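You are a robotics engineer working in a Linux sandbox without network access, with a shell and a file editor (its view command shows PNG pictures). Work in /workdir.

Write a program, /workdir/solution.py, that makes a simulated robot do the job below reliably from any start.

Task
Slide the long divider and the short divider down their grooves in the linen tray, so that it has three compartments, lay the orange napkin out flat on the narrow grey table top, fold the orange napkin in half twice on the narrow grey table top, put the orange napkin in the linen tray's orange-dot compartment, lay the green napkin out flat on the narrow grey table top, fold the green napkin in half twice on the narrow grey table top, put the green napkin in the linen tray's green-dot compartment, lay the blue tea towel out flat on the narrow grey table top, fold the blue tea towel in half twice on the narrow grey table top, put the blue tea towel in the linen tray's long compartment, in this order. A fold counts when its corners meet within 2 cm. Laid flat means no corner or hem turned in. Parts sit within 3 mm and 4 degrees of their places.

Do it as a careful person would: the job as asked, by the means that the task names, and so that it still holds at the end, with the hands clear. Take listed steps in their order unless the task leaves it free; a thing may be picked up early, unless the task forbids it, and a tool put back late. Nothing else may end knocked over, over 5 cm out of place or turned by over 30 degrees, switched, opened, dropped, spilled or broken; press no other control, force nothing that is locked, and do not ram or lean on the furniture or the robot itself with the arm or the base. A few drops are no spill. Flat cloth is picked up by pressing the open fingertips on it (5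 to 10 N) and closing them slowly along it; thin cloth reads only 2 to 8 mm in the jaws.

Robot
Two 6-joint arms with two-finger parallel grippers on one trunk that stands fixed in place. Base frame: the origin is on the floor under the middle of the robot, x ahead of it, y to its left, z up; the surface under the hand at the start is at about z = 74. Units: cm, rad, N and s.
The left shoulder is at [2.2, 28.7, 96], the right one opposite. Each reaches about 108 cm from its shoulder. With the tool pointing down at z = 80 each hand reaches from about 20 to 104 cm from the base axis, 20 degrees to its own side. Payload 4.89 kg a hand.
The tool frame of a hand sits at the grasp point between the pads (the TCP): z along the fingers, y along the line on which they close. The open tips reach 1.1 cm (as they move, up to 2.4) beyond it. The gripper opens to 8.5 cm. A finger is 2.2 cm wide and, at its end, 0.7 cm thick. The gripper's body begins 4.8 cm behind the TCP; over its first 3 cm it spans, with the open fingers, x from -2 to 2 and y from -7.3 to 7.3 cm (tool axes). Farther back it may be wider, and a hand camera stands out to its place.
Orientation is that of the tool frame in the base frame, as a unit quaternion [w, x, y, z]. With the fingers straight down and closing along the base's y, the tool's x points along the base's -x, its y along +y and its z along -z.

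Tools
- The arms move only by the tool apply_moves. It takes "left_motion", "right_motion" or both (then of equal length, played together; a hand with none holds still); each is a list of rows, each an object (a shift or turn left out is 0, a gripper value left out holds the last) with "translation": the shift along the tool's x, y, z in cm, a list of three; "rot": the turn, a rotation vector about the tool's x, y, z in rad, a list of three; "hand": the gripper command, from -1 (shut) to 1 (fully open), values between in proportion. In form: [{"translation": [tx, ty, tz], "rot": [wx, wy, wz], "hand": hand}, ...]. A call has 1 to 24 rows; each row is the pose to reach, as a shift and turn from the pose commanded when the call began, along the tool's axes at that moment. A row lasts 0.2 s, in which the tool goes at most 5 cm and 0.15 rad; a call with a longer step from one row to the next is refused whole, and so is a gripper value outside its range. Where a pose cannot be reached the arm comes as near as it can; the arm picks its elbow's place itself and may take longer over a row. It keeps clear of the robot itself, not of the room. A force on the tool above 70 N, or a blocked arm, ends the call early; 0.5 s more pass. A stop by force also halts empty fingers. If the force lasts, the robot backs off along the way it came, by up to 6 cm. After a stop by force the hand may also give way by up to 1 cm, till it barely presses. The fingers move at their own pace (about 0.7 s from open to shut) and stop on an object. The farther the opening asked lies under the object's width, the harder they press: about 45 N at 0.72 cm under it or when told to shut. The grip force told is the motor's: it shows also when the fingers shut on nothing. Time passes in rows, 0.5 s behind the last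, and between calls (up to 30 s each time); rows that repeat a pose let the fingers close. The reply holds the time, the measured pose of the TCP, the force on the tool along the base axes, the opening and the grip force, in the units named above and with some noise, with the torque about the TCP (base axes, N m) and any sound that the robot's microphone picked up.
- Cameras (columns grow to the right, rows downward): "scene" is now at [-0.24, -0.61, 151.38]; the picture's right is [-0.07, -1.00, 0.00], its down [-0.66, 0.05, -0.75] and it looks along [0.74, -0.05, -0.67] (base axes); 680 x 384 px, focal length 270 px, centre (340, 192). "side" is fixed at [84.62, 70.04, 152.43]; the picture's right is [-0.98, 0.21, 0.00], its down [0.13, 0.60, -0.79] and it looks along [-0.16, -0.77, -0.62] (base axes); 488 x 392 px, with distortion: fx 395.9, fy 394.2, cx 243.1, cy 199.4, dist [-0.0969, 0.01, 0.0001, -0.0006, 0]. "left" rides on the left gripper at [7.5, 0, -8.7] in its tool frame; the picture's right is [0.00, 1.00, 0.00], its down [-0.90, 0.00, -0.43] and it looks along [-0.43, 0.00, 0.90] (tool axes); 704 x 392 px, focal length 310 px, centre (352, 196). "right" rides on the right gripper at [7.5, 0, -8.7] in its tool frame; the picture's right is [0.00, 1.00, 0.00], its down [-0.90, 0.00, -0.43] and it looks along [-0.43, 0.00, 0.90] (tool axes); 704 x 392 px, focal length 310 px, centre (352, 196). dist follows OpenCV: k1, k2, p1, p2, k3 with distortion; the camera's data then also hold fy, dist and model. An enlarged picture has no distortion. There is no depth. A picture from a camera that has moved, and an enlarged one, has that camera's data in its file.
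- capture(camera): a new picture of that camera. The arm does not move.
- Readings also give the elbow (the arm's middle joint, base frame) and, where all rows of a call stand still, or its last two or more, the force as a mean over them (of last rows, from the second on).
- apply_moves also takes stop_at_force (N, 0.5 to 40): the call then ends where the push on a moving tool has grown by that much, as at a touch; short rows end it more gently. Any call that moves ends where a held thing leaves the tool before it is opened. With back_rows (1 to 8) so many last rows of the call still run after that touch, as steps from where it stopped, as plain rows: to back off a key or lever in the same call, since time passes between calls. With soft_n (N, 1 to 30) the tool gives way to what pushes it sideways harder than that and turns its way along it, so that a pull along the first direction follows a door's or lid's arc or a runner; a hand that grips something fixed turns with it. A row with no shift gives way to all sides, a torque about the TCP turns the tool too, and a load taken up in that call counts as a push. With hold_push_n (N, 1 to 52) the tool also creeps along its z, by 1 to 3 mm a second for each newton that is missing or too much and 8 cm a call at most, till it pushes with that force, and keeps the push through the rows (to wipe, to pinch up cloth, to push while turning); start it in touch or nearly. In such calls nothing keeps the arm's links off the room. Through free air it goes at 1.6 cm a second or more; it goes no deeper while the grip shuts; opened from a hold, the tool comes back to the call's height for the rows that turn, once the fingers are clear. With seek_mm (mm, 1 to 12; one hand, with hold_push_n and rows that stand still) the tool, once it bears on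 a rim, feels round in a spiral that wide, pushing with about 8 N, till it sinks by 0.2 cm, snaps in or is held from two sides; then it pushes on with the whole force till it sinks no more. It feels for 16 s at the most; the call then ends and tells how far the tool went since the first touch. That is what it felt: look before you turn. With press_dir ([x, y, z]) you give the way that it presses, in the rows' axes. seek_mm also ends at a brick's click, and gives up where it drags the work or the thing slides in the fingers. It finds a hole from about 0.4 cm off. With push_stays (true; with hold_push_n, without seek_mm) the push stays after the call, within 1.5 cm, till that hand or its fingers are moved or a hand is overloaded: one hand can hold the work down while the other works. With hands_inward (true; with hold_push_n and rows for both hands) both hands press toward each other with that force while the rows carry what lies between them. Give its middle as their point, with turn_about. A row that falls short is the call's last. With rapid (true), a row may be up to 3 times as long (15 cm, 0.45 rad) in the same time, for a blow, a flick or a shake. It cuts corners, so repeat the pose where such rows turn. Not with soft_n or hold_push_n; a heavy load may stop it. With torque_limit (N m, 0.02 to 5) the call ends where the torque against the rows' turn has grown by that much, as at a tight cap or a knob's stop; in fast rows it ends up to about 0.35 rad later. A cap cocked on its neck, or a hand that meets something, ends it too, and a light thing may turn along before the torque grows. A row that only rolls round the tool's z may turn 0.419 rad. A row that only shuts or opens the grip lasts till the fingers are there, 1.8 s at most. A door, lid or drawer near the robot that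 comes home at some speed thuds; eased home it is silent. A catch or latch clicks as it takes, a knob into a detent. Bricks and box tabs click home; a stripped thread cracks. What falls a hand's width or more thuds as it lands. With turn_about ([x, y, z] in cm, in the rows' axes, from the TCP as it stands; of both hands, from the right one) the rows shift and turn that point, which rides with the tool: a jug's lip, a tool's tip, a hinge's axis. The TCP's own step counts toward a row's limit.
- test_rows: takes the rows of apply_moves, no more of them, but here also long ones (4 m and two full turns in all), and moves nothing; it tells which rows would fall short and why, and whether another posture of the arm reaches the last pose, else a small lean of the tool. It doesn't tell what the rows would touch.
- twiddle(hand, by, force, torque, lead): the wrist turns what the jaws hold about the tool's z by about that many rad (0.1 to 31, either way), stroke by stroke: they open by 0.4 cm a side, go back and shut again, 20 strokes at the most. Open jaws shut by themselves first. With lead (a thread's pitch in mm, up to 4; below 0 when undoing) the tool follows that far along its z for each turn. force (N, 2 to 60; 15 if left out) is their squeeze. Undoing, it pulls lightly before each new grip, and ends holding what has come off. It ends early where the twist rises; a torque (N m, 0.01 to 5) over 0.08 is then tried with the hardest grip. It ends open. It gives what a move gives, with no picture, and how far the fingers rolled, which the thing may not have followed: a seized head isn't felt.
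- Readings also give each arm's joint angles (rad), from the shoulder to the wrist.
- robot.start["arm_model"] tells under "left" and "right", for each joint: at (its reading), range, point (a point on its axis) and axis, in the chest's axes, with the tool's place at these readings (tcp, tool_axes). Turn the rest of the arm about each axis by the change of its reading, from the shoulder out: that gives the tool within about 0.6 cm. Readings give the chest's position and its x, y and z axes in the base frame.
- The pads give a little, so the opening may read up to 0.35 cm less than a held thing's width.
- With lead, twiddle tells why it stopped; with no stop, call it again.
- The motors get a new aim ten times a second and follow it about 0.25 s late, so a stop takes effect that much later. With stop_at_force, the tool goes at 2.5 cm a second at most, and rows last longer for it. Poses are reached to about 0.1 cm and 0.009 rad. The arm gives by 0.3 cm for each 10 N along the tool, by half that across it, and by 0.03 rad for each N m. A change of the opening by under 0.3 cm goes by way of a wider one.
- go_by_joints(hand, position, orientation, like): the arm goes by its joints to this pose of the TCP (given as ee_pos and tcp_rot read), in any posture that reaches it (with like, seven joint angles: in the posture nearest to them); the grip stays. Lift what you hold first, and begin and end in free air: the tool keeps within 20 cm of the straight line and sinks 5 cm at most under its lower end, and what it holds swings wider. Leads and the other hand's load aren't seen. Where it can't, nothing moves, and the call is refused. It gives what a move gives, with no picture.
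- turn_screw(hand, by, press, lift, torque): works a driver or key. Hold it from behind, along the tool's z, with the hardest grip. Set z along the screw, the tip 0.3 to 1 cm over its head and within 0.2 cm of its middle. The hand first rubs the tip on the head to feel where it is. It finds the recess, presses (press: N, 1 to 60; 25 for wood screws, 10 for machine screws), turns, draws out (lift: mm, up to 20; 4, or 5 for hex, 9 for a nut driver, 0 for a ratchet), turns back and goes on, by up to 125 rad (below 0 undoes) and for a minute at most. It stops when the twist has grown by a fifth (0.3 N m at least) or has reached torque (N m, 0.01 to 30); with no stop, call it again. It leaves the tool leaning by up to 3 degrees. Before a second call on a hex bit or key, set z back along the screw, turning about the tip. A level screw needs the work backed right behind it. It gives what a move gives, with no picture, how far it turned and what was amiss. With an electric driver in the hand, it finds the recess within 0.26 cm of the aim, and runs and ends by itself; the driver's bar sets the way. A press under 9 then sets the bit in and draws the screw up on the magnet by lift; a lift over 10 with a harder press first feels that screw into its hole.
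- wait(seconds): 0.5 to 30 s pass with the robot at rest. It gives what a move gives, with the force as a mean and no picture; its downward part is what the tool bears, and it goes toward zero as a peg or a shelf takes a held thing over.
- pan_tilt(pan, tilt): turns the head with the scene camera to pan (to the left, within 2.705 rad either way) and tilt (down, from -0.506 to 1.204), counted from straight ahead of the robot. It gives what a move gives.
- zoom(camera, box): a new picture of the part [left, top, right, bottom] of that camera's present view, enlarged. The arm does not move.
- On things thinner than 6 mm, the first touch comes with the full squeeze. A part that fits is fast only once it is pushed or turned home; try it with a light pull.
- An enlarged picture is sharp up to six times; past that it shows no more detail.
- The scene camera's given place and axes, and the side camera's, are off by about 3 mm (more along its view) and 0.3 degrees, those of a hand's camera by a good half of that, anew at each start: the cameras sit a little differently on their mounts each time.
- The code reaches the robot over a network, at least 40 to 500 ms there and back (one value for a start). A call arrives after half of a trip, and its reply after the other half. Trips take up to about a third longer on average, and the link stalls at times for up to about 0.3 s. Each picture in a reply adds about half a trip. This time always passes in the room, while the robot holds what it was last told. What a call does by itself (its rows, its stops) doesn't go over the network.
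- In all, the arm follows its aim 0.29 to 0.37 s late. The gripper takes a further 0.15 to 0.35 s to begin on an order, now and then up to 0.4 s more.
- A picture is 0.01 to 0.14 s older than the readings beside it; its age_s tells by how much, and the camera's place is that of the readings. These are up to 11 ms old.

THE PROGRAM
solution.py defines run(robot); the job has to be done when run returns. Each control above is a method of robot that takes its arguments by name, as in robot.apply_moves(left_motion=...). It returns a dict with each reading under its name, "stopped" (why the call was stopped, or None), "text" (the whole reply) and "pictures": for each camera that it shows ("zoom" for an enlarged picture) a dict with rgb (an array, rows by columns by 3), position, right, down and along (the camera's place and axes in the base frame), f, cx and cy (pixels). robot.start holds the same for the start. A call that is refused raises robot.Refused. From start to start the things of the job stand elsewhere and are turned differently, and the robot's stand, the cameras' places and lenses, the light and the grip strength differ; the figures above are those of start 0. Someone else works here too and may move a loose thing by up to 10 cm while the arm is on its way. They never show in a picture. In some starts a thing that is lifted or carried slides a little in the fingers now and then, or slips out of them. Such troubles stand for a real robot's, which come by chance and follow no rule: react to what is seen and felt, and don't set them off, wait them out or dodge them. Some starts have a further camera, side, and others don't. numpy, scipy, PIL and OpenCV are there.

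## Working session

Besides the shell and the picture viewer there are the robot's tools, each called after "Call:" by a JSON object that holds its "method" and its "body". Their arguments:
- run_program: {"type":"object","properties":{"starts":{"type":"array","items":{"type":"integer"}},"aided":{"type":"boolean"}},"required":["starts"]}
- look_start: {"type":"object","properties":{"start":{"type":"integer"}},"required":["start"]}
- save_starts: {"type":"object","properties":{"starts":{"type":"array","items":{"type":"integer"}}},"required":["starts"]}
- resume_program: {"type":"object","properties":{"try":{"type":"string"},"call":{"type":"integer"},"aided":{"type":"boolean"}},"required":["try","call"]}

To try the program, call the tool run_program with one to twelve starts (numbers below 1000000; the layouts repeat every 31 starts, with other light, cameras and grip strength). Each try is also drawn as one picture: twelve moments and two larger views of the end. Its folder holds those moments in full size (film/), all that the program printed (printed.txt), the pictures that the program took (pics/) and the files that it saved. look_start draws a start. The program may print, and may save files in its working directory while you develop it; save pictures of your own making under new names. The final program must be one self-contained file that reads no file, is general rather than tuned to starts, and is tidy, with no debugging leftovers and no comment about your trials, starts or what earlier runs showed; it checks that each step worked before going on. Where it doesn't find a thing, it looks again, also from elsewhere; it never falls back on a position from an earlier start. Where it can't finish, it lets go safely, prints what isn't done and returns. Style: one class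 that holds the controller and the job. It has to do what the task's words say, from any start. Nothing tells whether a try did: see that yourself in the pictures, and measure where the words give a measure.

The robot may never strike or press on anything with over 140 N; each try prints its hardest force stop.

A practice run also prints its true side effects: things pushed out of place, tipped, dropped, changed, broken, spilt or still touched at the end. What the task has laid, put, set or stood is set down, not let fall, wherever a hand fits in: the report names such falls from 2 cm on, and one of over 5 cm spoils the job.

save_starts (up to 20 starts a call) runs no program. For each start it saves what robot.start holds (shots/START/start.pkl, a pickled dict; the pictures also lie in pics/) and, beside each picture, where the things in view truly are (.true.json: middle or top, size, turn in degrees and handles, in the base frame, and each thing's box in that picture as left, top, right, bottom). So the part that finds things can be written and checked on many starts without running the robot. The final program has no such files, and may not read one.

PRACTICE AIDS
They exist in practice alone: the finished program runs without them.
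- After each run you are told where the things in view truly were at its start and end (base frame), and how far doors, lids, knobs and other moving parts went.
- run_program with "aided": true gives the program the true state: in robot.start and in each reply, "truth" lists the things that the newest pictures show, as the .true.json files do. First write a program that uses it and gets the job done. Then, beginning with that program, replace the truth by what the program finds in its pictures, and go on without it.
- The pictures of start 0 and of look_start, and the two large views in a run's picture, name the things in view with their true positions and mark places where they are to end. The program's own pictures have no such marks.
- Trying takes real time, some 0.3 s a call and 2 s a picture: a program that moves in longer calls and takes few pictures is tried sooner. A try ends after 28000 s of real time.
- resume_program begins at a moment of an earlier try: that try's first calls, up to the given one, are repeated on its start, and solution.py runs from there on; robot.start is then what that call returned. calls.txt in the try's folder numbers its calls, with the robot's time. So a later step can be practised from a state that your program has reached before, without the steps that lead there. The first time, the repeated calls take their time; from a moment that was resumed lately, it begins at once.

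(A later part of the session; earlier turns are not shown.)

Call:
{"method": "run_program", "body": {"starts": [31,32,33,34,35,36,37,38,39,40,41,42], "aided": true}}

```text
start 31: the program ran to its end; ended at 1288 s after 645 calls; force stops 0; side effects: none; picture: runs/030_start31/film.png
truly, at the start (base frame, cm): linen tray middle [81.7, -57.0, 76.5], turned -89.0 degrees; long divider middle [66.7, -13.8, 76.9], turned 1.0 degrees; short divider middle [70.4, -13.7, 76.9], turned 1.0 degrees; orange napkin middle [85.6, -17.9, 76.0]; narrow grey table top top [83.3, -27.0, 74.0], turned -90.0 degrees; linen tray's orange-dot compartment top [90.5, -47.4, 74.6], turned -89.0 degrees; green napkin middle [74.5, 22.8, 75.8]; linen tray's green-dot compartment top [72.6, -47.7, 74.6], turned -89.0 degrees; blue tea towel middle [88.2, 5.3, 76.0]; linen tray's long compartment top [81.9, -66.1, 74.6], turned -89.0 degrees; divider stand middle [68.7, -13.7, 74.8], turned 1.0 degrees
truly, at the end (base frame, cm): linen tray middle [81.7, -57.0, 76.5], turned -89.0 degrees; long divider middle [81.7, -56.2, 77.0], turned -89.0 degrees; short divider middle [81.5, -47.5, 77.0], turned -179.0 degrees; orange napkin middle [90.1, -47.4, 75.0]; narrow grey table top top [83.3, -27.0, 74.0], turned -90.0 degrees; linen tray's orange-dot compartment top [90.5, -47.4, 74.6], turned -89.0 degrees; green napkin middle [73.1, -47.3, 75.3]; linen tray's green-dot compartment top [72.6, -47.7, 74.6], turned -89.0 degrees; blue tea towel middle [78.1, -66.5, 75.2]; linen tray's long compartment top [81.9, -66.0, 74.6], turned -89.0 degrees; divider stand middle [68.7, -13.8, 74.8], turned 3.0 degrees

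start 32: the program ran to its end; ended at 1109 s after 562 calls; force stops 0; side effects: none; picture: runs/030_start32/film.png
truly, at the start (base frame, cm): linen tray middle [83.5, -62.6, 76.5], turned 96.0 degrees; long divider middle [67.0, -8.7, 76.9], turned -1.0 degrees; short divider middle [70.7, -8.8, 76.9], turned -1.0 degrees; orange napkin middle [81.4, -20.6, 75.9]; narrow grey table top top [83.3, -27.0, 74.0], turned -90.0 degrees; linen tray's orange-dot compartment top [75.5, -72.9, 74.6], turned 96.0 degrees; green napkin middle [74.5, 22.8, 75.8]; linen tray's green-dot compartment top [93.3, -71.1, 74.6], turned 96.0 degrees; blue tea towel middle [88.2, 5.3, 76.0]; linen tray's long compartment top [82.6, -53.6, 74.6], turned 96.0 degrees; divider stand middle [69.0, -8.8, 74.8], turned -1.0 degrees
truly, at the end (base frame, cm): linen tray middle [83.5, -62.6, 76.5], turned 96.0 degrees; long divider middle [83.5, -63.3, 77.0], turned 96.0 degrees; short divider middle [84.4, -72.1, 77.0], turned -174.0 degrees; orange napkin middle [74.9, -72.6, 75.1]; narrow grey table top top [83.3, -27.0, 74.0], turned -90.0 degrees; linen tray's orange-dot compartment top [75.5, -72.9, 74.6], turned 96.0 degrees; green napkin middle [92.9, -71.5, 75.2]; linen tray's green-dot compartment top [93.3, -71.1, 74.6], turned 96.0 degrees; blue tea towel middle [80.1, -53.6, 75.1]; linen tray's long compartment top [82.6, -53.6, 74.6], turned 96.0 degrees; divider stand middle [69.4, -9.5, 74.8], turned -2.0 degrees

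start 33: the program ran to its end; ended at 1656 s after 818 calls; force stops 0; side effects: none; picture: runs/030_start33/film.png
truly, at the start (base frame, cm): linen tray middle [82.7, -57.8, 76.5], turned -90.0 degrees; long divider middle [64.6, -12.7, 76.9], turned 1.0 degrees; short divider middle [68.3, -12.6, 76.9], turned 1.0 degrees; orange napkin middle [83.9, -18.2, 75.7]; narrow grey table top top [83.3, -27.0, 74.0], turned -90.0 degrees; linen tray's orange-dot compartment top [91.6, -48.3, 74.6], turned -90.0 degrees; green napkin middle [74.5, 22.8, 75.8]; linen tray's green-dot compartment top [73.7, -48.4, 74.6], turned -90.0 degrees; blue tea towel middle [88.2, 5.3, 76.0]; linen tray's long compartment top [82.7, -66.8, 74.6], turned -90.0 degrees; divider stand middle [66.6, -12.7, 74.8], turned 1.0 degrees
truly, at the end (base frame, cm): linen tray middle [82.7, -57.8, 76.5], turned -90.0 degrees; long divider middle [82.7, -57.1, 77.0], turned -90.0 degrees; short divider middle [82.6, -48.4, 77.0], turned -180.0 degrees; orange napkin middle [90.8, -48.4, 75.0]; narrow grey table top top [83.3, -27.0, 74.0], turned -90.0 degrees; linen tray's orange-dot compartment top [91.6, -48.3, 74.6], turned -90.0 degrees; green napkin middle [73.6, -47.9, 75.6]; linen tray's green-dot compartment top [73.7, -48.4, 74.6], turned -90.0 degrees; blue tea towel middle [79.5, -66.6, 75.2]; linen tray's long compartment top [82.8, -66.8, 74.6], turned -90.0 degrees; divider stand middle [66.4, -13.3, 74.8], turned 1.0 degrees
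Setback: stopped in row 7 (right hand): the held thing left the tool; the commanded pose is now the measured one
Setback: the green napkin is not in both hands
Setback: the green napkin is not in both hands
Setback: the green napkin does not lie neatly
Setback: the green napkin does not lie neatly
Setback: the green napkin does not lie neatly

start 34: the program ran to its end; ended at 1022 s after 544 calls; force stops 0; side effects: none; picture: runs/030_start34/film.png
truly, at the start (base frame, cm): linen tray middle [82.7, -62.4, 76.5], turned 81.0 degrees; long divider middle [70.4, -7.8, 76.9], turned -5.0 degrees; short divider middle [74.1, -8.1, 76.9], turned -5.0 degrees; orange napkin middle [82.8, -18.2, 76.0]; narrow grey table top top [83.3, -27.0, 74.0], turned -90.0 degrees; linen tray's orange-dot compartment top [72.4, -70.3, 74.6], turned 81.0 degrees; green napkin middle [74.5, 22.8, 75.8]; linen tray's green-dot compartment top [90.1, -73.1, 74.6], turned 81.0 degrees; blue tea towel middle [88.2, 5.3, 76.0]; linen tray's long compartment top [84.1, -53.4, 74.6], turned 81.0 degrees; divider stand middle [72.4, -8.0, 74.8], turned -5.0 degrees; door middle [5.0, -97.2, 99.9], turned to 0.0 degrees (shut 0.0, open 100.0)
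truly, at the end (base frame, cm): linen tray middle [82.7, -62.4, 76.5], turned 81.0 degrees; long divider middle [82.6, -63.1, 77.0], turned 81.0 degrees; short divider middle [81.2, -71.7, 77.0], turned 171.0 degrees; orange napkin middle [72.4, -70.0, 75.1]; narrow grey table top top [83.3, -27.0, 74.0], turned -90.0 degrees; linen tray's orange-dot compartment top [72.4, -70.3, 74.6], turned 81.0 degrees; green napkin middle [89.8, -73.3, 75.1]; linen tray's green-dot compartment top [90.1, -73.1, 74.6], turned 81.0 degrees; blue tea towel middle [81.3, -53.2, 75.1]; linen tray's long compartment top [84.1, -53.4, 74.6], turned 81.0 degrees
truly, parts that move: door turns from 0 (shut) to 100 (open) degrees: 0 at the start, 0 to 0 on the way, 0 at the end
Setback: the green napkin is not in both hands

start 35: the program ran to its end; ended at 906 s after 523 calls; force stops 0; side effects: none; picture: runs/030_start35/film.png
truly, at the start (base frame, cm): linen tray middle [81.3, -57.6, 76.5], turned -89.0 degrees; long divider middle [66.3, -10.3, 76.9], turned -13.0 degrees; short divider middle [69.9, -11.1, 76.9], turned -13.0 degrees; orange napkin middle [87.8, -17.8, 76.0]; narrow grey table top top [83.3, -27.0, 74.0], turned -90.0 degrees; linen tray's orange-dot compartment top [90.1, -48.0, 74.6], turned -89.0 degrees; green napkin middle [74.5, 22.8, 75.8]; linen tray's green-dot compartment top [72.2, -48.2, 74.6], turned -89.0 degrees; blue tea towel middle [88.2, 5.3, 76.0]; linen tray's long compartment top [81.4, -66.6, 74.6], turned -89.0 degrees; divider stand middle [68.3, -10.7, 74.8], turned -13.0 degrees; door middle [5.0, -97.2, 99.9], turned to 0.0 degrees (shut 0.0, open 100.0)
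truly, at the end (base frame, cm): linen tray middle [81.3, -57.6, 76.5], turned -89.0 degrees; long divider middle [81.1, -56.9, 77.0], turned -89.0 degrees; short divider middle [79.4, -68.7, 74.9], turned 92.0 degrees; orange napkin middle [87.8, -17.8, 76.0]; narrow grey table top top [83.3, -27.0, 74.0], turned -90.0 degrees; linen tray's orange-dot compartment top [90.1, -48.0, 74.6], turned -89.0 degrees; green napkin middle [74.5, 22.8, 75.8]; linen tray's green-dot compartment top [72.2, -48.2, 74.6], turned -89.0 degrees; blue tea towel middle [88.2, 5.3, 76.0]; linen tray's long compartment top [81.4, -66.6, 74.6], turned -89.0 degrees; divider stand middle [68.5, -10.7, 74.8], turned -13.0 degrees
truly, parts that move: door turns from 0 (shut) to 100 (open) degrees: 0 at the start, 0 to 0 on the way, 0 at the end
Setback: stopped in row 20 (right hand): the held thing left the tool; the commanded pose is now the measured one
Setback: the short divider does not sit in its grooves
Setback: stopped in row 3 (right hand): the held thing left the tool; the commanded pose is now the measured one
Setback: the short divider does not sit in its grooves
Setback: stopped in row 2 (right hand): the held thing left the tool; the commanded pose is now the measured one
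Setback: stopped in row 1 (right hand): the held thing left the tool; the commanded pose is now the measured one
Not done: slide the short divider down its grooves
Not done: lay out, fold and stow the orange napkin
Not done: lay out, fold and stow the green napkin
Not done: lay out, fold and stow the blue tea towel

start 36: the program ran to its end; ended at 1117 s after 583 calls; force stops 0; side effects: none; picture: runs/030_start36/film.png
truly, at the start (base frame, cm): linen tray middle [82.3, -64.7, 76.5], turned -95.0 degrees; long divider middle [67.4, -23.4, 76.9], turned 0.0 degrees; short divider middle [71.1, -23.4, 76.9], turned 0.0 degrees; orange napkin middle [81.1, -32.7, 76.0]; narrow grey table top top [83.3, -32.0, 74.0], turned -90.0 degrees; linen tray's orange-dot compartment top [92.0, -56.1, 74.6], turned -95.0 degrees; green napkin middle [74.5, 17.8, 75.8]; linen tray's green-dot compartment top [74.2, -54.5, 74.6], turned -95.0 degrees; blue tea towel middle [88.2, 0.3, 76.0]; linen tray's long compartment top [81.5, -73.7, 74.6], turned -95.0 degrees; divider stand middle [69.4, -23.4, 74.8], turned 0.0 degrees; door middle [5.0, -102.2, 99.9], turned to 0.0 degrees (shut 0.0, open 100.0)
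truly, at the end (base frame, cm): linen tray middle [82.3, -64.7, 76.5], turned -95.0 degrees; long divider middle [82.3, -64.0, 77.0], turned -95.0 degrees; short divider middle [83.1, -55.4, 77.0], turned 175.0 degrees; orange napkin middle [91.8, -55.9, 75.4]; narrow grey table top top [83.3, -32.0, 74.0], turned -90.0 degrees; linen tray's orange-dot compartment top [92.0, -56.1, 74.6], turned -95.0 degrees; green napkin middle [73.5, -54.6, 75.1]; linen tray's green-dot compartment top [74.2, -54.5, 74.6], turned -95.0 degrees; blue tea towel middle [77.8, -73.2, 75.6]; linen tray's long compartment top [81.5, -73.7, 74.6], turned -95.0 degrees; divider stand middle [69.5, -23.7, 74.8], turned -1.0 degrees
truly, parts that move: door turns from 0 (shut) to 100 (open) degrees: 0 at the start, 0 to 0 on the way, 0 at the end
Setback: stopped in row 2 (right hand): the held thing left the tool; the commanded pose is now the measured one
Setback: the green napkin is not in both hands

start 37: the program ran to its end; ended at 1109 s after 561 calls; force stops 0; side effects: none; picture: runs/030_start37/film.png
truly, at the start (base frame, cm): linen tray middle [84.8, -63.9, 76.5], turned -99.0 degrees; long divider middle [70.0, -11.7, 76.9], turned 8.0 degrees; short divider middle [73.6, -11.2, 76.9], turned 8.0 degrees; orange napkin middle [83.1, -22.5, 75.9]; narrow grey table top top [83.3, -32.0, 74.0], turned -90.0 degrees; linen tray's orange-dot compartment top [95.2, -56.0, 74.6], turned -99.0 degrees; green napkin middle [74.5, 17.8, 75.8]; linen tray's green-dot compartment top [77.5, -53.1, 74.6], turned -99.0 degrees; blue tea towel middle [88.2, 0.3, 76.0]; linen tray's long compartment top [83.3, -72.8, 74.6], turned -99.0 degrees;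 divider stand middle [71.9, -11.4, 74.8], turned 8.0 degrees
truly, at the end (base frame, cm): linen tray middle [84.8, -63.9, 76.5], turned -99.0 degrees; long divider middle [84.9, -63.2, 77.0], turned -99.0 degrees; short divider middle [86.4, -54.5, 77.0], turned 171.0 degrees; orange napkin middle [95.1, -55.7, 75.3]; narrow grey table top top [83.3, -32.0, 74.0], turned -90.0 degrees; linen tray's orange-dot compartment top [95.2, -56.0, 74.6], turned -99.0 degrees; green napkin middle [77.4, -53.1, 75.0]; linen tray's green-dot compartment top [77.5, -53.1, 74.6], turned -99.0 degrees; blue tea towel middle [80.3, -72.0, 75.1]; linen tray's long compartment top [83.3, -72.8, 74.6], turned -99.0 degrees; divider stand middle [72.4, -11.9, 74.8], turned 8.0 degrees

start 38: the program ran to its end; ended at 1281 s after 725 calls; force stops 0; side effects: none; picture: runs/030_start38/film.png
truly, at the start (base frame, cm): linen tray middle [81.9, -59.8, 76.5], turned -86.0 degrees; long divider middle [69.3, -10.2, 76.9], turned -4.0 degrees; short divider middle [73.0, -10.4, 76.9], turned -4.0 degrees; orange napkin middle [80.6, -20.8, 75.9]; narrow grey table top top [83.3, -27.0, 74.0], turned -90.0 degrees; linen tray's orange-dot compartment top [90.1, -49.8, 74.6], turned -86.0 degrees; green napkin middle [74.5, 22.8, 75.8]; linen tray's green-dot compartment top [72.3, -51.0, 74.6], turned -86.0 degrees; blue tea towel middle [88.2, 5.3, 76.0]; linen tray's long compartment top [82.5, -68.9, 74.6], turned -86.0 degrees; divider stand middle [71.3, -10.3, 74.8], turned -4.0 degrees; door middle [5.0, -97.2, 99.9], turned to 0.0 degrees (shut 0.0, open 100.0)
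truly, at the end (base frame, cm): linen tray middle [81.9, -59.8, 76.5], turned -86.0 degrees; long divider middle [82.0, -59.2, 77.0], turned -86.0 degrees; short divider middle [83.2, -67.7, 77.0], turned -86.0 degrees; orange napkin middle [89.3, -21.2, 76.3]; narrow grey table top top [83.3, -27.0, 74.0], turned -90.0 degrees; linen tray's orange-dot compartment top [90.1, -49.8, 74.6], turned -86.0 degrees; green napkin middle [74.5, 22.8, 75.8]; linen tray's green-dot compartment top [72.3, -51.0, 74.6], turned -86.0 degrees; blue tea towel middle [88.2, 5.3, 76.0]; linen tray's long compartment top [82.5, -68.9, 74.6], turned -86.0 degrees
truly, parts that move: door turns from 0 (shut) to 100 (open) degrees: 0 at the start, 0 to 0 on the way, 0 at the end
Setback: the short divider does not sit in its grooves
Setback: the short divider does not sit in its grooves
Setback: the short divider does not sit in its grooves
Setback: the short divider does not sit in its grooves
Setback: the short divider does not sit in its grooves
Setback: the short divider does not sit in its grooves
Not done: slide the short divider down its grooves
Not done: lay out, fold and stow the orange napkin
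Not done: lay out, fold and stow the green napkin
Not done: lay out, fold and stow the blue tea towel

start 39: the program ran to its end; ended at 892 s after 497 calls; force stops 0; side effects: none; picture: runs/030_start39/film.png
truly, at the start (base frame, cm): linen tray middle [81.3, -58.1, 76.5], turned -91.0 degrees; long divider middle [67.2, -8.1, 76.9], turned 15.0 degrees; short divider middle [70.8, -7.2, 76.9], turned 15.0 degrees; orange napkin middle [87.3, -16.0, 76.0]; narrow grey table top top [83.3, -27.0, 74.0], turned -90.0 degrees; linen tray's orange-dot compartment top [90.4, -48.8, 74.6], turned -91.0 degrees; green napkin middle [74.5, 22.8, 75.8]; linen tray's green-dot compartment top [72.5, -48.6, 74.6], turned -91.0 degrees; blue tea towel middle [88.2, 5.3, 76.0]; linen tray's long compartment top [81.2, -67.2, 74.6], turned -91.0 degrees; divider stand middle [69.1, -7.6, 74.8], turned 15.0 degrees
truly, at the end (base frame, cm): linen tray middle [81.4, -58.1, 76.5], turned -91.0 degrees; long divider middle [81.4, -57.4, 77.0], turned -91.0 degrees; short divider middle [81.5, -48.6, 77.0], turned 180.0 degrees; orange napkin middle [90.2, -48.8, 75.3]; narrow grey table top top [83.3, -27.0, 74.0], turned -90.0 degrees; linen tray's orange-dot compartment top [90.4, -48.8, 74.6], turned -91.0 degrees; green napkin middle [72.1, -48.4, 75.3]; linen tray's green-dot compartment top [72.5, -48.6, 74.6], turned -91.0 degrees; blue tea towel middle [77.5, -67.1, 75.8]; linen tray's long compartment top [81.2, -67.2, 74.6], turned -91.0 degrees

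start 40: the program ran to its end; ended at 307 s after 153 calls; force stops 0; side effects: none; picture: runs/030_start40/film.png
truly, at the start (base frame, cm): linen tray middle [82.6, -56.0, 76.5], turned -90.0 degrees; long divider middle [61.2, -33.3, 76.4], turned -3.0 degrees; short divider middle [68.4, -16.0, 76.9], turned 0.0 degrees; orange napkin middle [83.7, -21.7, 76.1]; narrow grey table top top [83.3, -27.0, 74.0], turned -90.0 degrees; linen tray's orange-dot compartment top [91.6, -46.5, 74.6], turned -90.0 degrees; green napkin middle [74.5, 22.8, 75.8]; linen tray's green-dot compartment top [73.7, -46.5, 74.6], turned -90.0 degrees; blue tea towel middle [88.2, 5.3, 76.0]; linen tray's long compartment top [82.6, -65.0, 74.6], turned -90.0 degrees; divider stand middle [66.7, -16.0, 74.8], turned 0.0 degrees
truly, at the end (base frame, cm): linen tray middle [82.6, -56.0, 76.5], turned -90.0 degrees; long divider middle [82.6, -55.2, 77.0], turned -90.0 degrees; short divider middle [76.3, -33.0, 74.3], turned 79.0 degrees; orange napkin middle [83.7, -21.7, 76.1]; narrow grey table top top [83.3, -27.0, 74.0], turned -90.0 degrees; linen tray's orange-dot compartment top [91.6, -46.5, 74.6], turned -90.0 degrees; green napkin middle [74.5, 22.8, 75.8]; linen tray's green-dot compartment top [73.7, -46.5, 74.6], turned -90.0 degrees; blue tea towel middle [88.2, 5.3, 76.0]; linen tray's long compartment top [82.6, -65.0, 74.6], turned -90.0 degrees; divider stand middle [66.6, -16.0, 74.8], turned -1.0 degrees
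Setback: stopped in row 18 (right hand): the held thing left the tool; the commanded pose is now the measured one
Setback: the fingers did not close on the thing's sides
Setback: the fingers did not close on the thing's sides
Setback: the fingers did not close on the thing's sides
Setback: the fingers did not close on the thing's sides
Setback: the fingers did not close on the thing's sides
Not done: slide the short divider down its grooves
Not done: lay out, fold and stow the orange napkin
Not done: lay out, fold and stow the green napkin
Not done: lay out, fold and stow the blue tea towel

start 41: the program ran to its end; ended at 1292 s after 648 calls; force stops 0; side effects: none; picture: runs/030_start41/film.png
truly, at the start (base frame, cm): linen tray middle [83.2, -55.7, 76.5], turned 92.0 degrees; long divider middle [65.7, -9.3, 76.9], turned -3.0 degrees; short divider middle [69.4, -9.5, 76.9], turned -3.0 degrees; orange napkin middle [87.9, -16.7, 75.9]; narrow grey table top top [83.3, -27.0, 74.0], turned -90.0 degrees; linen tray's orange-dot compartment top [74.6, -65.5, 74.6], turned 92.0 degrees; green napkin middle [74.5, 22.8, 75.8]; linen tray's green-dot compartment top [92.5, -64.8, 74.6], turned 92.0 degrees; blue tea towel middle [88.2, 5.3, 76.0]; linen tray's long compartment top [82.8, -46.7, 74.6], turned 92.0 degrees; divider stand middle [67.7, -9.4, 74.8], turned -3.0 degrees
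truly, at the end (base frame, cm): linen tray middle [83.2, -55.7, 76.5], turned 92.0 degrees; long divider middle [83.1, -56.4, 77.0], turned 92.0 degrees; short divider middle [83.4, -65.2, 77.0], turned -178.0 degrees; orange napkin middle [74.0, -65.5, 75.1]; narrow grey table top top [83.3, -27.0, 74.0], turned -90.0 degrees; linen tray's orange-dot compartment top [74.6, -65.5, 74.6], turned 92.0 degrees; green napkin middle [92.1, -65.3, 75.1]; linen tray's green-dot compartment top [92.5, -64.8, 74.6], turned 92.0 degrees; blue tea towel middle [79.8, -46.8, 75.5]; linen tray's long compartment top [82.8, -46.7, 74.6], turned 92.0 degrees; divider stand middle [67.7, -10.0, 74.8], turned -1.0 degrees
Setback: stopped in row 3 (right hand): the held thing left the tool; the commanded pose is now the measured one
Setback: the orange napkin is not in both hands
Setback: the blue tea towel is not in both hands

start 42: the program ran to its end; ended at 1210 s after 683 calls; force stops 0; side effects: none; picture: runs/030_start42/film.png
truly, at the start (base frame, cm): linen tray middle [83.8, -66.3, 76.5], turned -6.0 degrees; long divider middle [65.1, -16.9, 76.9], turned -2.0 degrees; short divider middle [68.8, -17.1, 76.9], turned -2.0 degrees; orange napkin middle [90.2, -26.9, 76.0]; narrow grey table top top [83.3, -32.0, 74.0], turned -90.0 degrees; linen tray's orange-dot compartment top [75.3, -56.4, 74.6], turned -6.0 degrees; green napkin middle [74.5, 17.8, 75.8]; linen tray's green-dot compartment top [73.4, -74.2, 74.6], turned -6.0 degrees; blue tea towel middle [88.2, 0.3, 76.0]; linen tray's long compartment top [92.8, -67.3, 74.6], turned -6.0 degrees; divider stand middle [67.1, -17.0, 74.8], turned -2.0 degrees
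truly, at the end (base frame, cm): linen tray middle [83.8, -66.3, 76.5], turned -6.0 degrees; long divider middle [83.1, -66.3, 77.0], turned -6.0 degrees; short divider middle [91.6, -67.0, 77.0], turned 174.0 degrees; orange napkin middle [90.2, -26.9, 76.0]; narrow grey table top top [83.3, -32.0, 74.0], turned -90.0 degrees; linen tray's orange-dot compartment top [75.3, -56.4, 74.6], turned -6.0 degrees; green napkin middle [74.5, 17.8, 75.8]; linen tray's green-dot compartment top [73.4, -74.2, 74.6], turned -6.0 degrees; blue tea towel middle [88.2, 0.3, 76.0]; linen tray's long compartment top [92.8, -67.3, 74.6], turned -6.0 degrees; divider stand middle [67.1, -17.0, 74.8], turned -2.0 degrees
Setback: the short divider does not enter its grooves
Setback: the short divider does not sit in its grooves
Setback: the short divider does not sit in its grooves
Setback: the short divider does not sit in its grooves
Setback: the short divider does not sit in its grooves
Setback: the short divider does not sit in its grooves
Not done: slide the short divider down its grooves
Not done: lay out, fold and stow the orange napkin
Not done: lay out, fold and stow the green napkin
Not done: lay out, fold and stow the blue tea towel
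```

```bash
cd /workdir; for d in runs/030_*; do echo "== $d $(tail -1 $d/log.txt)"; grep -E "SETBACK|STOWED|Traceback|Error|STOP" $d/log.txt | cut -c1-190; done
```

```text
== runs/030_start31 1288 2473 c645 p182 END
522 848 c268 p69 STOWED True [[-6.5,6.7,75.4],[-6.4,-7.0,76.2],[7.2,-6.9,76.3],[7.2,6.4,74.7]]
841 1509 c425 p118 STOWED True [[-7.4,7.2,74.7],[-7.0,-6.2,76.2],[5.9,-5.8,74.8],[5.5,7.7,75.6]]
1284 2471 c644 p182 STOWED True [[-7.3,6.3,74.9],[-7.6,-14.2,75.9],[7.2,-14.4,76.0],[7.2,6.7,75.2]]
== runs/030_start32 1109 2077 c562 p166 END
427 667 c226 p61 STOWED True [[6.9,-6.5,74.9],[6.3,7.5,74.7],[-6.8,7.1,76.2],[-6.4,-6.7,76.3]]
662 1110 c346 p102 STOWED True [[7.4,-6.0,75.1],[6.6,7.5,75.9],[-7.2,6.4,76.4],[-5.8,-6.6,74.7]]
1105 2075 c561 p166 STOWED True [[8.4,-7.6,75.9],[7.4,13.9,75.5],[-6.9,13.2,76.1],[-5.6,-8.8,75.6]]
== runs/030_start33 1656 2793 c818 p233 END
179 151 c102 p18 STOP stopped in row 7 (right hand): the held thing left the tool; the commanded pose is now the
179 151 c102 p18 SETBACK stopped in row 7 (right hand): the held thing left the tool; the commanded pose is now the measured one (put_away make_room move_stand carry set_down move)
472 681 c246 p64 STOWED True [[-6.3,6.6,74.7],[-6.0,-7.9,75.2],[7.1,-7.2,76.1],[7.5,6.4,74.7]]
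492 712 c257 p68 STOP stopped in row 1 (right hand): the held thing left the tool; the commanded pose is now the
494 716 c258 p68 SETBACK the green napkin is not in both hands (lift_anew spread)
546 812 c282 p73 SETBACK the green napkin is not in both hands (lift_anew spread)
625 939 c324 p85 SETBACK the green napkin does not lie neatly (put_away while_neat neat_corners)
639 953 c337 p92 SETBACK the green napkin does not lie neatly (put_away while_neat neat_corners)
681 1011 c363 p102 SETBACK the green napkin does not lie neatly (put_away while_neat neat_corners)
821 1277 c443 p133 STOWED True [[-7.4,6.6,74.7],[-6.7,-6.9,76.2],[4.8,-6.6,75.2],[6.1,6.8,74.7]]
1652 2791 c817 p233 STOWED True [[-8.2,7.3,75.5],[-7.4,-14.1,76.4],[7.3,-13.4,76.2],[6.5,8.0,76.2]]
== runs/030_start34 1022 1874 c544 p157 END
439 715 c241 p60 STOWED True [[6.9,6.5,76.2],[-6.8,6.5,76.3],[-6.6,-6.7,75.7],[6.8,-6.9,76.2]]
462 759 c254 p64 SETBACK the green napkin is not in both hands (lift_anew spread)
659 1129 c359 p100 STOWED True [[6.9,7.1,76.1],[-6.7,6.7,76.4],[-6.6,-6.4,74.7],[7.2,-6.5,76.0]]
1018 1872 c543 p157 STOWED True [[7.5,13.7,75.7],[-7.2,13.4,76.3],[-6.9,-8.2,75.3],[7.8,-8.0,76.1]]
== runs/030_start35 906 767 c523 p144 END
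140 119 c95 p13 STOP stopped in row 20 (right hand): the held thing left the tool; the commanded pose is now th
140 119 c95 p13 SETBACK stopped in row 20 (right hand): the held thing left the tool; the commanded pose is now the measured one (fit_divider insert_divider check_tray move)
363 328 c213 p46 SETBACK the short divider does not sit in its grooves (fit_divider)
552 485 c322 p81 STOP stopped in row 3 (right hand): the held thing left the tool; the commanded pose is now the
552 485 c322 p81 SETBACK stopped in row 3 (right hand): the held thing left the tool; the commanded pose is now the measured one (fit_divider recover carry set_down move)
751 643 c434 p116 SETBACK the short divider does not sit in its grooves (fit_divider)
865 733 c499 p137 STOP stopped in row 2 (right hand): the held thing left the tool; the commanded pose is now the
865 733 c499 p137 SETBACK stopped in row 2 (right hand): the held thing left the tool; the commanded pose is now the measured one (fit_divider recover carry set_down move)
900 764 c520 p144 STOP stopped in row 1 (right hand): the held thing left the tool; the commanded pose is now the
900 764 c520 p144 SETBACK stopped in row 1 (right hand): the held thing left the tool; the commanded pose is now the measured one (fit_divider recover carry set_down move)
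== runs/030_start36 1117 2028 c583 p160 END
220 243 c132 p18 STOP stopped in row 2 (right hand): the held thing left the tool; the commanded pose is now the
220 243 c132 p18 SETBACK stopped in row 2 (right hand): the held thing left the tool; the commanded pose is now the measured one (put_away make_room move_stand carry set_down rise move)
520 773 c286 p66 STOWED True [[-6.1,-6.9,75.0],[6.8,-6.6,75.4],[5.9,4.7,76.1],[-5.6,7.0,74.8]]
543 806 c297 p70 STOP stopped in row 1 (left hand): the held thing left the tool; the commanded pose is now the 
544 810 c298 p70 SETBACK the green napkin is not in both hands (lift_anew spread)
760 1211 c411 p106 STOWED True [[-6.7,-6.8,76.3],[7.2,-7.4,76.2],[7.5,6.2,74.7],[-6.3,5.7,74.9]]
1112 2025 c582 p160 STOWED True [[-7.4,-13.8,76.0],[6.0,-13.9,75.8],[6.8,7.6,75.2],[-7.9,6.7,74.7]]
== runs/030_start37 1109 2187 c561 p164 END
491 849 c252 p64 STOWED True [[-7.0,-6.6,75.8],[6.6,-6.5,76.3],[6.6,6.6,74.9],[-7.2,6.3,74.7]]
692 1241 c356 p101 STOWED True [[-6.2,-6.7,76.2],[6.9,-7.1,76.0],[7.1,6.4,76.2],[-6.4,6.4,75.2]]
1104 2185 c560 p164 STOWED True [[-7.9,-13.8,76.0],[6.0,-14.5,74.9],[6.1,8.1,74.7],[-8.0,7.8,76.8]]
== runs/030_start38 1281 1081 c725 p220 END
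292 278 c162 p45 SETBACK the short divider does not sit in its grooves (fit_divider)
492 453 c274 p80 SETBACK the short divider does not sit in its grooves (fit_divider)
687 611 c386 p115 SETBACK the short divider does not sit in its grooves (fit_divider)
884 769 c498 p150 SETBACK the short divider does not sit in its grooves (fit_divider)
1082 922 c610 p185 SETBACK the short divider does not sit in its grooves (fit_divider)
1275 1078 c722 p220 SETBACK the short divider does not sit in its grooves (fit_divider)
== runs/030_start39 892 1546 c497 p146 END
386 587 c222 p57 STOWED True [[-7.0,-6.7,75.7],[7.0,-6.7,76.1],[7.4,6.0,75.4],[-6.3,7.0,75.1]]
585 943 c329 p95 STOWED True [[-7.1,-6.6,76.3],[5.5,-7.2,76.0],[6.7,6.5,75.4],[-7.0,6.7,75.5]]
888 1544 c496 p146 STOWED True [[-7.7,-13.1,76.1],[5.5,-13.9,75.4],[7.7,7.3,75.2],[-6.7,6.9,74.7]]
== runs/030_start40 307 280 c153 p45 END
105 86 c59 p13 STOP stopped in row 18 (right hand): the held thing left the tool; the commanded pose is now th
105 86 c59 p13 SETBACK stopped in row 18 (right hand): the held thing left the tool; the commanded pose is now the measured one (fit_divider insert_divider check_tray move)
174 148 c90 p25 SETBACK the fingers did not close on the thing's sides (fit_divider recover carry)
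206 187 c105 p30 SETBACK the fingers did not close on the thing's sides (fit_divider recover carry)
238 217 c120 p35 SETBACK the fingers did not close on the thing's sides (fit_divider recover carry)
270 245 c135 p40 SETBACK the fingers did not close on the thing's sides (fit_divider recover carry)
302 276 c150 p45 SETBACK the fingers did not close on the thing's sides (fit_divider recover carry)
== runs/030_start41 1292 2378 c648 p185 END
163 133 c92 p18 STOP stopped in row 3 (right hand): the held thing left the tool; the commanded pose is now the
163 133 c92 p18 SETBACK stopped in row 3 (right hand): the held thing left the tool; the commanded pose is now the measured one (put_away make_room move_stand carry set_down rise move)
272 338 c141 p30 STOP stopped in row 1 (left hand): the held thing left the tool; the commanded pose is now the 
273 343 c142 p30 SETBACK the orange napkin is not in both hands (lift_anew spread)
513 790 c265 p71 STOWED True [[6.7,-6.3,75.4],[6.6,7.1,76.2],[-7.2,6.5,76.3],[-6.6,-6.6,75.5]]
917 1612 c464 p128 STOWED True [[6.6,-6.8,74.7],[6.6,6.8,76.3],[-7.1,6.7,74.7],[-6.1,-6.7,76.1]]
969 1727 c489 p135 STOP stopped in row 1 (right hand): the held thing left the tool; the commanded pose is now the
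971 1731 c490 p135 SETBACK the blue tea towel is not in both hands (lift_anew spread)
1287 2376 c647 p185 STOWED True [[7.8,-7.6,75.4],[7.2,13.8,75.5],[-6.6,12.9,75.1],[-6.4,-8.2,75.0]]
== runs/030_start42 1210 997 c683 p189 END
166 147 c120 p14 SETBACK the short divider does not enter its grooves (fit_divider insert_divider)
376 341 c232 p49 SETBACK the short divider does not sit in its grooves (fit_divider)
585 508 c344 p84 SETBACK the short divider does not sit in its grooves (fit_divider)
793 671 c456 p119 SETBACK the short divider does not sit in its grooves (fit_divider)
999 830 c568 p154 SETBACK the short divider does not sit in its grooves (fit_divider)
1204 993 c680 p189 SETBACK the short divider does not sit in its grooves (fit_divider)
```

```bash
cd /workdir; for s in 38 42; do echo == $s; head -34 runs/030_start$s/log.txt | cut -c1-260; done
```

```text
== 38
3 4 c3 p2 fit [0.19,0.26,0.02] 1.0
20 16 c10 p5 fit [-0.0,-0.09,-0.0] 0.99
20 16 c10 p5 > fit_divider long
27 22 c14 p7 < spot_divider ([69.5,-10.75,3.08] True)
32 26 c16 p8 < find_divider ([69.63,-10.23,6.22] v)
39 31 c19 p8 grip r [69.7,-4.14,76.05,1.51,0.0,0.0] F [0.0,-0.0,0.0] gap 0.58 gf 35
45 38 c23 p9 fit [0.03,-0.02,-0.0] 0.8
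61 51 c38 p9 < probe_grooves None
73 60 c43 p9 height -0.02 True
77 63 c45 p9 height -0.01 True
80 66 c47 p10 < press_home True
80 66 c47 p10 > fit_divider short
86 72 c51 p12 < spot_divider ([72.5,-10.75,3.08] True)
86 72 c51 p12 > move_heap right (92.36 -20.11)
96 86 c54 p12 grip r [85.72,-19.92,74.16,0.1,0.0,0.0] F [0.0,-1.0,7.0] gap 0.19 gf 36
106 108 c60 p14 < find_divider None
106 108 c60 p14 > recover short (long) [72.5,-10.75,3.08]
116 118 c66 p17 plate [74.4,-9.27,77.21] [-0.98,-0.2,-0.06] [0.19,-0.98,0.08] 0.93 ([82.0,-59.2,77.0,-1.5] [74.1,-9.4,77.5,0.19])
116 118 c66 p17 > carry [74.4,-9.27,-2.95] 1.1 1.21 [82.51,-67.82,4.78] 76.31
125 124 c69 p17 grip r [74.64,-10.37,76.42,1.76,0.0,-0.0] F [-0.0,-0.0,0.0] gap 0.63 gf 34
142 138 c78 p19 < spot_divider ([82.0,-67.25,1.6] True)
149 144 c82 p21 < find_divider None
149 144 c82 p21 > recover short (long) [82.0,-67.25,1.6]
160 152 c88 p24 plate [82.3,-67.65,77.32] [-0.07,1.0,0.0] [-1.0,-0.07,0.0] 0.9 ([82.0,-59.2,77.0,-1.5] [82.5,-67.6,77.0,-1.5])
160 152 c88 p24 > carry [82.3,-67.65,-4.64] 0.62 1.21 [82.51,-67.82,4.78] 76.32
167 156 c91 p24 grip r [81.14,-67.78,76.51,0.07,0.0,-0.0] F [0.0,0.0,0.0] gap 0.63 gf 34
180 171 c100 p26 < spot_divider ([82.25,-67.5,1.6] True)
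188 178 c104 p28 < find_divider None
188 178 c104 p28 > recover short (long) [82.25,-67.5,1.6]
198 194 c110 p31 plate [82.25,-67.94,77.3] [-0.08,1.0,0.01] [-1.0,-0.08,-0.01] 0.91 ([82.0,-59.2,77.0,-1.5] [82.6,-67.9,77.0,-1.5])
198 194 c110 p31 > carry [82.25,-67.94,-4.64] 0.65 1.21 [82.51,-67.82,4.78] 76.3
206 199 c113 p31 grip r [81.17,-68.13,76.44,0.07,-0.0,-0.0] F [-0.0,-0.0,0.0] gap 0.61 gf 34
220 214 c122 p33 < spot_divider ([82.25,-67.25,1.6] True)
228 221 c126 p35 < find_divider None
== 42
2 4 c3 p2 fit [0.11,0.06,-0.03] 0.97
19 16 c10 p5 fit [0.07,-0.32,-0.0] 0.97
19 16 c10 p5 > fit_divider long
26 24 c14 p7 < spot_divider ([65.25,-17.5,3.1] True)
31 29 c16 p8 < find_divider ([65.36,-16.86,6.24] v)
38 33 c19 p8 grip r [65.29,-10.76,76.26,-1.61,0.0,0.0] F [0.0,0.0,-0.0] gap 0.61 gf 26
44 39 c23 p9 fit [-0.0,0.11,0.0] 0.71
61 53 c40 p9 < probe_grooves None
72 63 c45 p9 height -0.02 True
77 66 c47 p9 height -0.01 True
79 68 c49 p10 < press_home True
79 68 c49 p10 > fit_divider short
86 76 c53 p12 < spot_divider ([68.25,-17.25,3.12] True)
91 80 c55 p13 < find_divider ([68.41,-16.93,6.25] v)
98 84 c58 p13 grip r [68.72,-16.85,75.99,1.53,0.0,0.01] F [0.0,0.0,0.0] gap 0.6 gf 25
103 90 c62 p14 fit [-1.03,0.1,-0.0] 0.67
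103 90 c62 p14 TRAY CHANGED True [-1.03,0.1,-0.0]
116 100 c75 p14 < probe_grooves (-0.3 0.25 0.02)
130 113 c89 p14 < probe_grooves (-0.48 0.24 -0.04)
140 123 c99 p14 < probe_grooves (-0.48 0.2 0.02)
148 131 c107 p14 < probe_grooves (-0.48 0.25 -0.03)
157 139 c115 p14 < probe_grooves (-0.48 0.25 0.02)
166 147 c120 p14 SETBACK the short divider does not enter its grooves (fit_divider insert_divider)
168 149 c122 p14 > fit_divider short
172 153 c125 p16 TRAY CHANGED True [1.06,-0.08,0.0]
176 161 c126 p16 < spot_divider ([89.75,-66.5,3.03] True)
183 169 c130 p18 < find_divider None
183 169 c130 p18 > recover short (long) [89.75,-66.5,3.03]
195 179 c136 p21 plate [91.01,-66.6,76.76] [-0.99,0.12,0.01] [-0.12,-0.99,0.01] 0.94 ([83.0,-66.3,77.0,-0.1] [90.8,-67.0,77.0,3.02])
195 179 c136 p21 > carry [91.01,-66.6,-3.26] 0.69 1.21 [91.67,-67.12,6.17] 75.78
203 189 c139 p21 grip r [90.98,-67.84,76.02,-1.7,0.01,-0.01] F [-0.0,-0.0,0.0] gap 0.6 gf 26
218 206 c148 p23 < spot_divider ([90.5,-67.25,3.05] True)
224 212 c152 p25 < find_divider None
224 212 c152 p25 > recover short (long) [90.5,-67.25,3.05]
```

```bash
cd /workdir; for s in 40; do echo == $s; sed -n 10,36p runs/030_start$s/log.txt | cut -c1-260; done;  for s in 35; do echo == $s; sed -n 10,70p runs/030_start$s/log.txt | cut -c1-260; done
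```

```text
== 40
76 61 c45 p9 height -0.02 True
78 63 c47 p10 < press_home True
78 63 c47 p10 > fit_divider short
86 71 c51 p12 < spot_divider ([68.5,-16.0,3.12] True)
91 75 c53 p13 < find_divider ([68.41,-15.96,6.28] v)
98 80 c56 p13 grip r [68.28,-15.94,76.14,1.56,0.0,-0.0] F [0.0,-0.0,-0.0] gap 0.59 gf 35
105 86 c59 p13 STOP stopped in row 18 (right hand): the held thing left the tool; the commanded pose is now th
105 86 c59 p13 SOUND thud
105 86 c59 p13 SETBACK stopped in row 18 (right hand): the held thing left the tool; the commanded pose is now the measured one (fit_divider insert_divider check_tray move)
107 87 c61 p13 > fit_divider short
115 100 c65 p15 < spot_divider ([75.5,-33.0,1.38] True)
125 107 c69 p17 < find_divider None
125 107 c69 p17 > recover short (long) [75.5,-33.0,1.38]
139 117 c75 p20 plate [76.27,-35.51,76.61] [0.11,0.99,0.04] [-0.99,0.11,-0.02] 0.84 ([82.6,-55.2,77.0,-1.57] [76.1,-35.5,76.4,-1.68])
144 120 c77 p20 slid (0.11) (78.26) [76.27,-35.51,1.46] [76.71,-31.53,1.46]
152 130 c81 p22 < spot_divider ([76.5,-32.25,1.48] False)
152 130 c81 p22 > recover short (long) [76.5,-32.25,1.48]
167 144 c87 p25 plate [76.33,-33.01,74.0] [-0.03,-0.18,0.98] [-0.99,0.11,-0.01] 0.87 ([82.6,-55.2,77.0,-1.57] [76.3,-33.0,74.3,1.38])
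167 144 c87 p25 > carry [76.33,-33.01,1.46] 4.83 3.46 [82.59,-63.95,4.71] 72.97
174 148 c90 p25 grip r [72.97,-32.79,78.0,-0.12,-0.0,-0.0] F [-0.0,0.0,1.0] gap 0.0 gf 30
174 148 c90 p25 SETBACK the fingers did not close on the thing's sides (fit_divider recover carry)
177 150 c92 p25 > fit_divider short
183 161 c96 p27 < spot_divider ([76.25,-32.25,1.42] False)
183 162 c96 p27 > recover short (long) [76.25,-32.25,1.42]
199 182 c102 p30 plate [76.58,-32.85,74.0] [-0.03,-0.3,-0.95] [-0.99,0.11,-0.0] 0.88 ([82.6,-55.2,77.0,-1.57] [76.3,-33.0,74.3,1.38])
199 182 c102 p30 > carry [76.58,-32.85,1.46] 4.75 3.46 [82.59,-63.95,4.71] 73.0
206 187 c105 p30 grip r [73.16,-32.41,77.45,-0.12,-0.0,0.0] F [-0.0,-0.0,1.0] gap 0.0 gf 27
== 35
96 83 c74 p9 < probe_grooves None
107 92 c79 p9 height -0.02 True
111 95 c81 p9 height -0.03 True
113 97 c83 p10 < press_home True
113 97 c83 p10 > fit_divider short
120 103 c87 p12 < spot_divider ([69.75,-11.25,2.92] True)
126 107 c89 p13 < find_divider ([69.87,-11.09,2.92] v)
133 113 c92 p13 grip r [70.17,-11.16,75.87,1.34,0.0,-0.0] F [0.0,0.0,0.0] gap 0.55 gf 22
140 119 c95 p13 STOP stopped in row 20 (right hand): the held thing left the tool; the commanded pose is now th
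140 119 c95 p13 SOUND thud
140 119 c95 p13 SETBACK stopped in row 20 (right hand): the held thing left the tool; the commanded pose is now the measured one (fit_divider insert_divider check_tray move)
142 121 c97 p13 > fit_divider short
149 133 c101 p15 < spot_divider ([77.5,-47.5,0.82] False)
149 133 c101 p15 > recover short (long) [77.5,-47.5,0.82]
166 144 c107 p18 plate [77.85,-47.82,74.18] [0.2,0.16,0.97] [-0.73,0.69,0.03] 0.93 ([81.1,-56.9,77.0,-1.55] [77.6,-47.8,74.9,1.64])
166 144 c107 p18 > stand_up short [77.85,-47.82,0.82] 1.21
166 144 c107 p18 > carry [77.85,-47.82,0.82] 4.8 1.21 [60.7,-3.0,0.0]
174 149 c110 p18 grip r [76.98,-47.13,74.34,-0.76,0.0,0.0] F [0.0,-0.0,0.0] gap 4.78 gf 23
192 163 c119 p18 grip r [59.68,-1.9,75.77,1.57,1.08,0.0] F [-0.0,0.0,1.0] gap 0.6 gf 22
212 190 c129 p20 < spot_divider ([80.5,-65.5,1.58] True)
220 197 c133 p22 < find_divider None
220 197 c133 p22 > recover short (long) [80.5,-65.5,1.58]
230 206 c139 p25 plate [80.91,-65.64,77.21] [-0.01,1.0,0.0] [-1.0,-0.01,0.0] 0.86 ([81.1,-56.9,77.0,-1.55] [81.3,-65.6,77.0,1.59])
230 206 c139 p25 > carry [80.91,-65.64,-4.7] 0.61 1.21 [81.32,-65.6,4.72] 76.21
237 211 c142 p25 grip r [79.5,-65.52,76.28,0.01,0.0,0.0] F [0.0,0.0,-0.0] gap 0.61 gf 21
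251 226 c151 p27 < spot_divider ([81.25,-65.5,1.58] True)
259 233 c155 p29 < find_divider None
259 233 c155 p29 > recover short (long) [81.25,-65.5,1.58]
269 242 c161 p32 plate [81.7,-65.56,77.25] [-0.0,1.0,-0.01] [-1.0,-0.0,0.01] 0.86 ([81.1,-56.9,77.0,-1.55] [81.9,-65.5,77.0,1.59])
269 242 c161 p32 > carry [81.7,-65.56,-4.71] 0.67 1.21 [81.32,-65.6,4.72] 76.26
276 248 c164 p32 grip r [80.5,-65.71,76.42,-0.0,0.0,0.0] F [-0.0,0.0,-0.0] gap 0.58 gf 21
291 264 c173 p34 < spot_divider ([81.0,-65.75,1.58] True)
299 271 c177 p36 < find_divider None
299 271 c177 p36 > recover short (long) [81.0,-65.75,1.58]
310 281 c183 p39 plate [82.06,-65.65,77.2] [-0.01,1.0,-0.01] [-1.0,-0.01,-0.01] 0.85 ([81.1,-56.9,77.0,-1.55] [81.6,-65.6,77.0,1.59])
310 281 c183 p39 > carry [82.06,-65.65,-4.7] 0.65 1.21 [81.32,-65.6,4.72] 76.2
317 287 c186 p39 grip r [81.01,-65.53,76.47,0.0,0.0,0.0] F [-0.0,-0.0,0.0] gap 0.62 gf 21
331 302 c195 p41 < spot_divider ([80.5,-65.5,1.6] True)
339 308 c199 p43 < find_divider None
339 308 c199 p43 > recover short (long) [80.5,-65.5,1.6]
349 317 c205 p46 plate [80.15,-65.56,77.29] [-0.01,1.0,-0.01] [-1.0,-0.01,0.01] 0.88 ([81.1,-56.9,77.0,-1.55] [80.6,-65.5,77.0,1.59])
349 317 c205 p46 > carry [80.15,-65.56,-4.7] 0.64 1.21 [81.32,-65.6,4.72] 76.3
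356 322 c208 p46 grip r [79.07,-65.74,76.49,0.02,-0.01,-0.0] F [0.0,0.0,0.0] gap 0.58 gf 21
363 328 c213 p46 SETBACK the short divider does not sit in its grooves (fit_divider)
366 330 c215 p46 > fit_divider short
371 337 c219 p48 < spot_divider ([81.25,-65.0,1.52] True)
379 343 c223 p50 < find_divider None
379 343 c223 p50 > recover short (long) [81.25,-65.0,1.52]
389 352 c229 p53 plate [81.38,-65.61,77.24] [-0.01,1.0,-0.0] [-1.0,-0.01,0.0] 0.88 ([81.1,-56.9,77.0,-1.55] [81.8,-65.6,77.0,1.59])
389 352 c229 p53 > carry [81.38,-65.61,-4.71] 0.63 1.21 [81.32,-65.6,4.72] 76.24
397 357 c232 p53 grip r [80.08,-65.26,76.21,0.0,0.0,-0.01] F [0.0,-0.0,0.0] gap 0.61 gf 21
409 370 c241 p55 < spot_divider ([81.25,-65.0,1.52] True)
418 377 c245 p57 < find_divider None
418 377 c245 p57 > recover short (long) [81.25,-65.0,1.52]
428 386 c251 p60 plate [81.49,-65.65,77.28] [-0.01,1.0,-0.01] [-1.0,-0.01,0.0] 0.85 ([81.1,-56.9,77.0,-1.55] [81.9,-65.6,77.0,1.59])
428 386 c251 p60 > carry [81.49,-65.65,-4.7] 0.64 1.21 [81.32,-65.6,4.72] 76.29
435 390 c254 p60 grip r [80.42,-65.64,76.39,0.02,0.0,0.0] F [0.0,-0.0,-0.0] gap 0.59 gf 22
448 403 c263 p62 < spot_divider ([81.0,-65.0,1.52] True)
455 408 c267 p64 < find_divider None
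455 408 c267 p64 > recover short (long) [81.0,-65.0,1.52]
465 417 c273 p67 plate [81.11,-65.54,77.21] [-0.01,1.0,-0.01] [-1.0,-0.01,0.0] 0.85 ([81.1,-56.9,77.0,-1.55] [81.5,-65.5,77.0,1.59])
```

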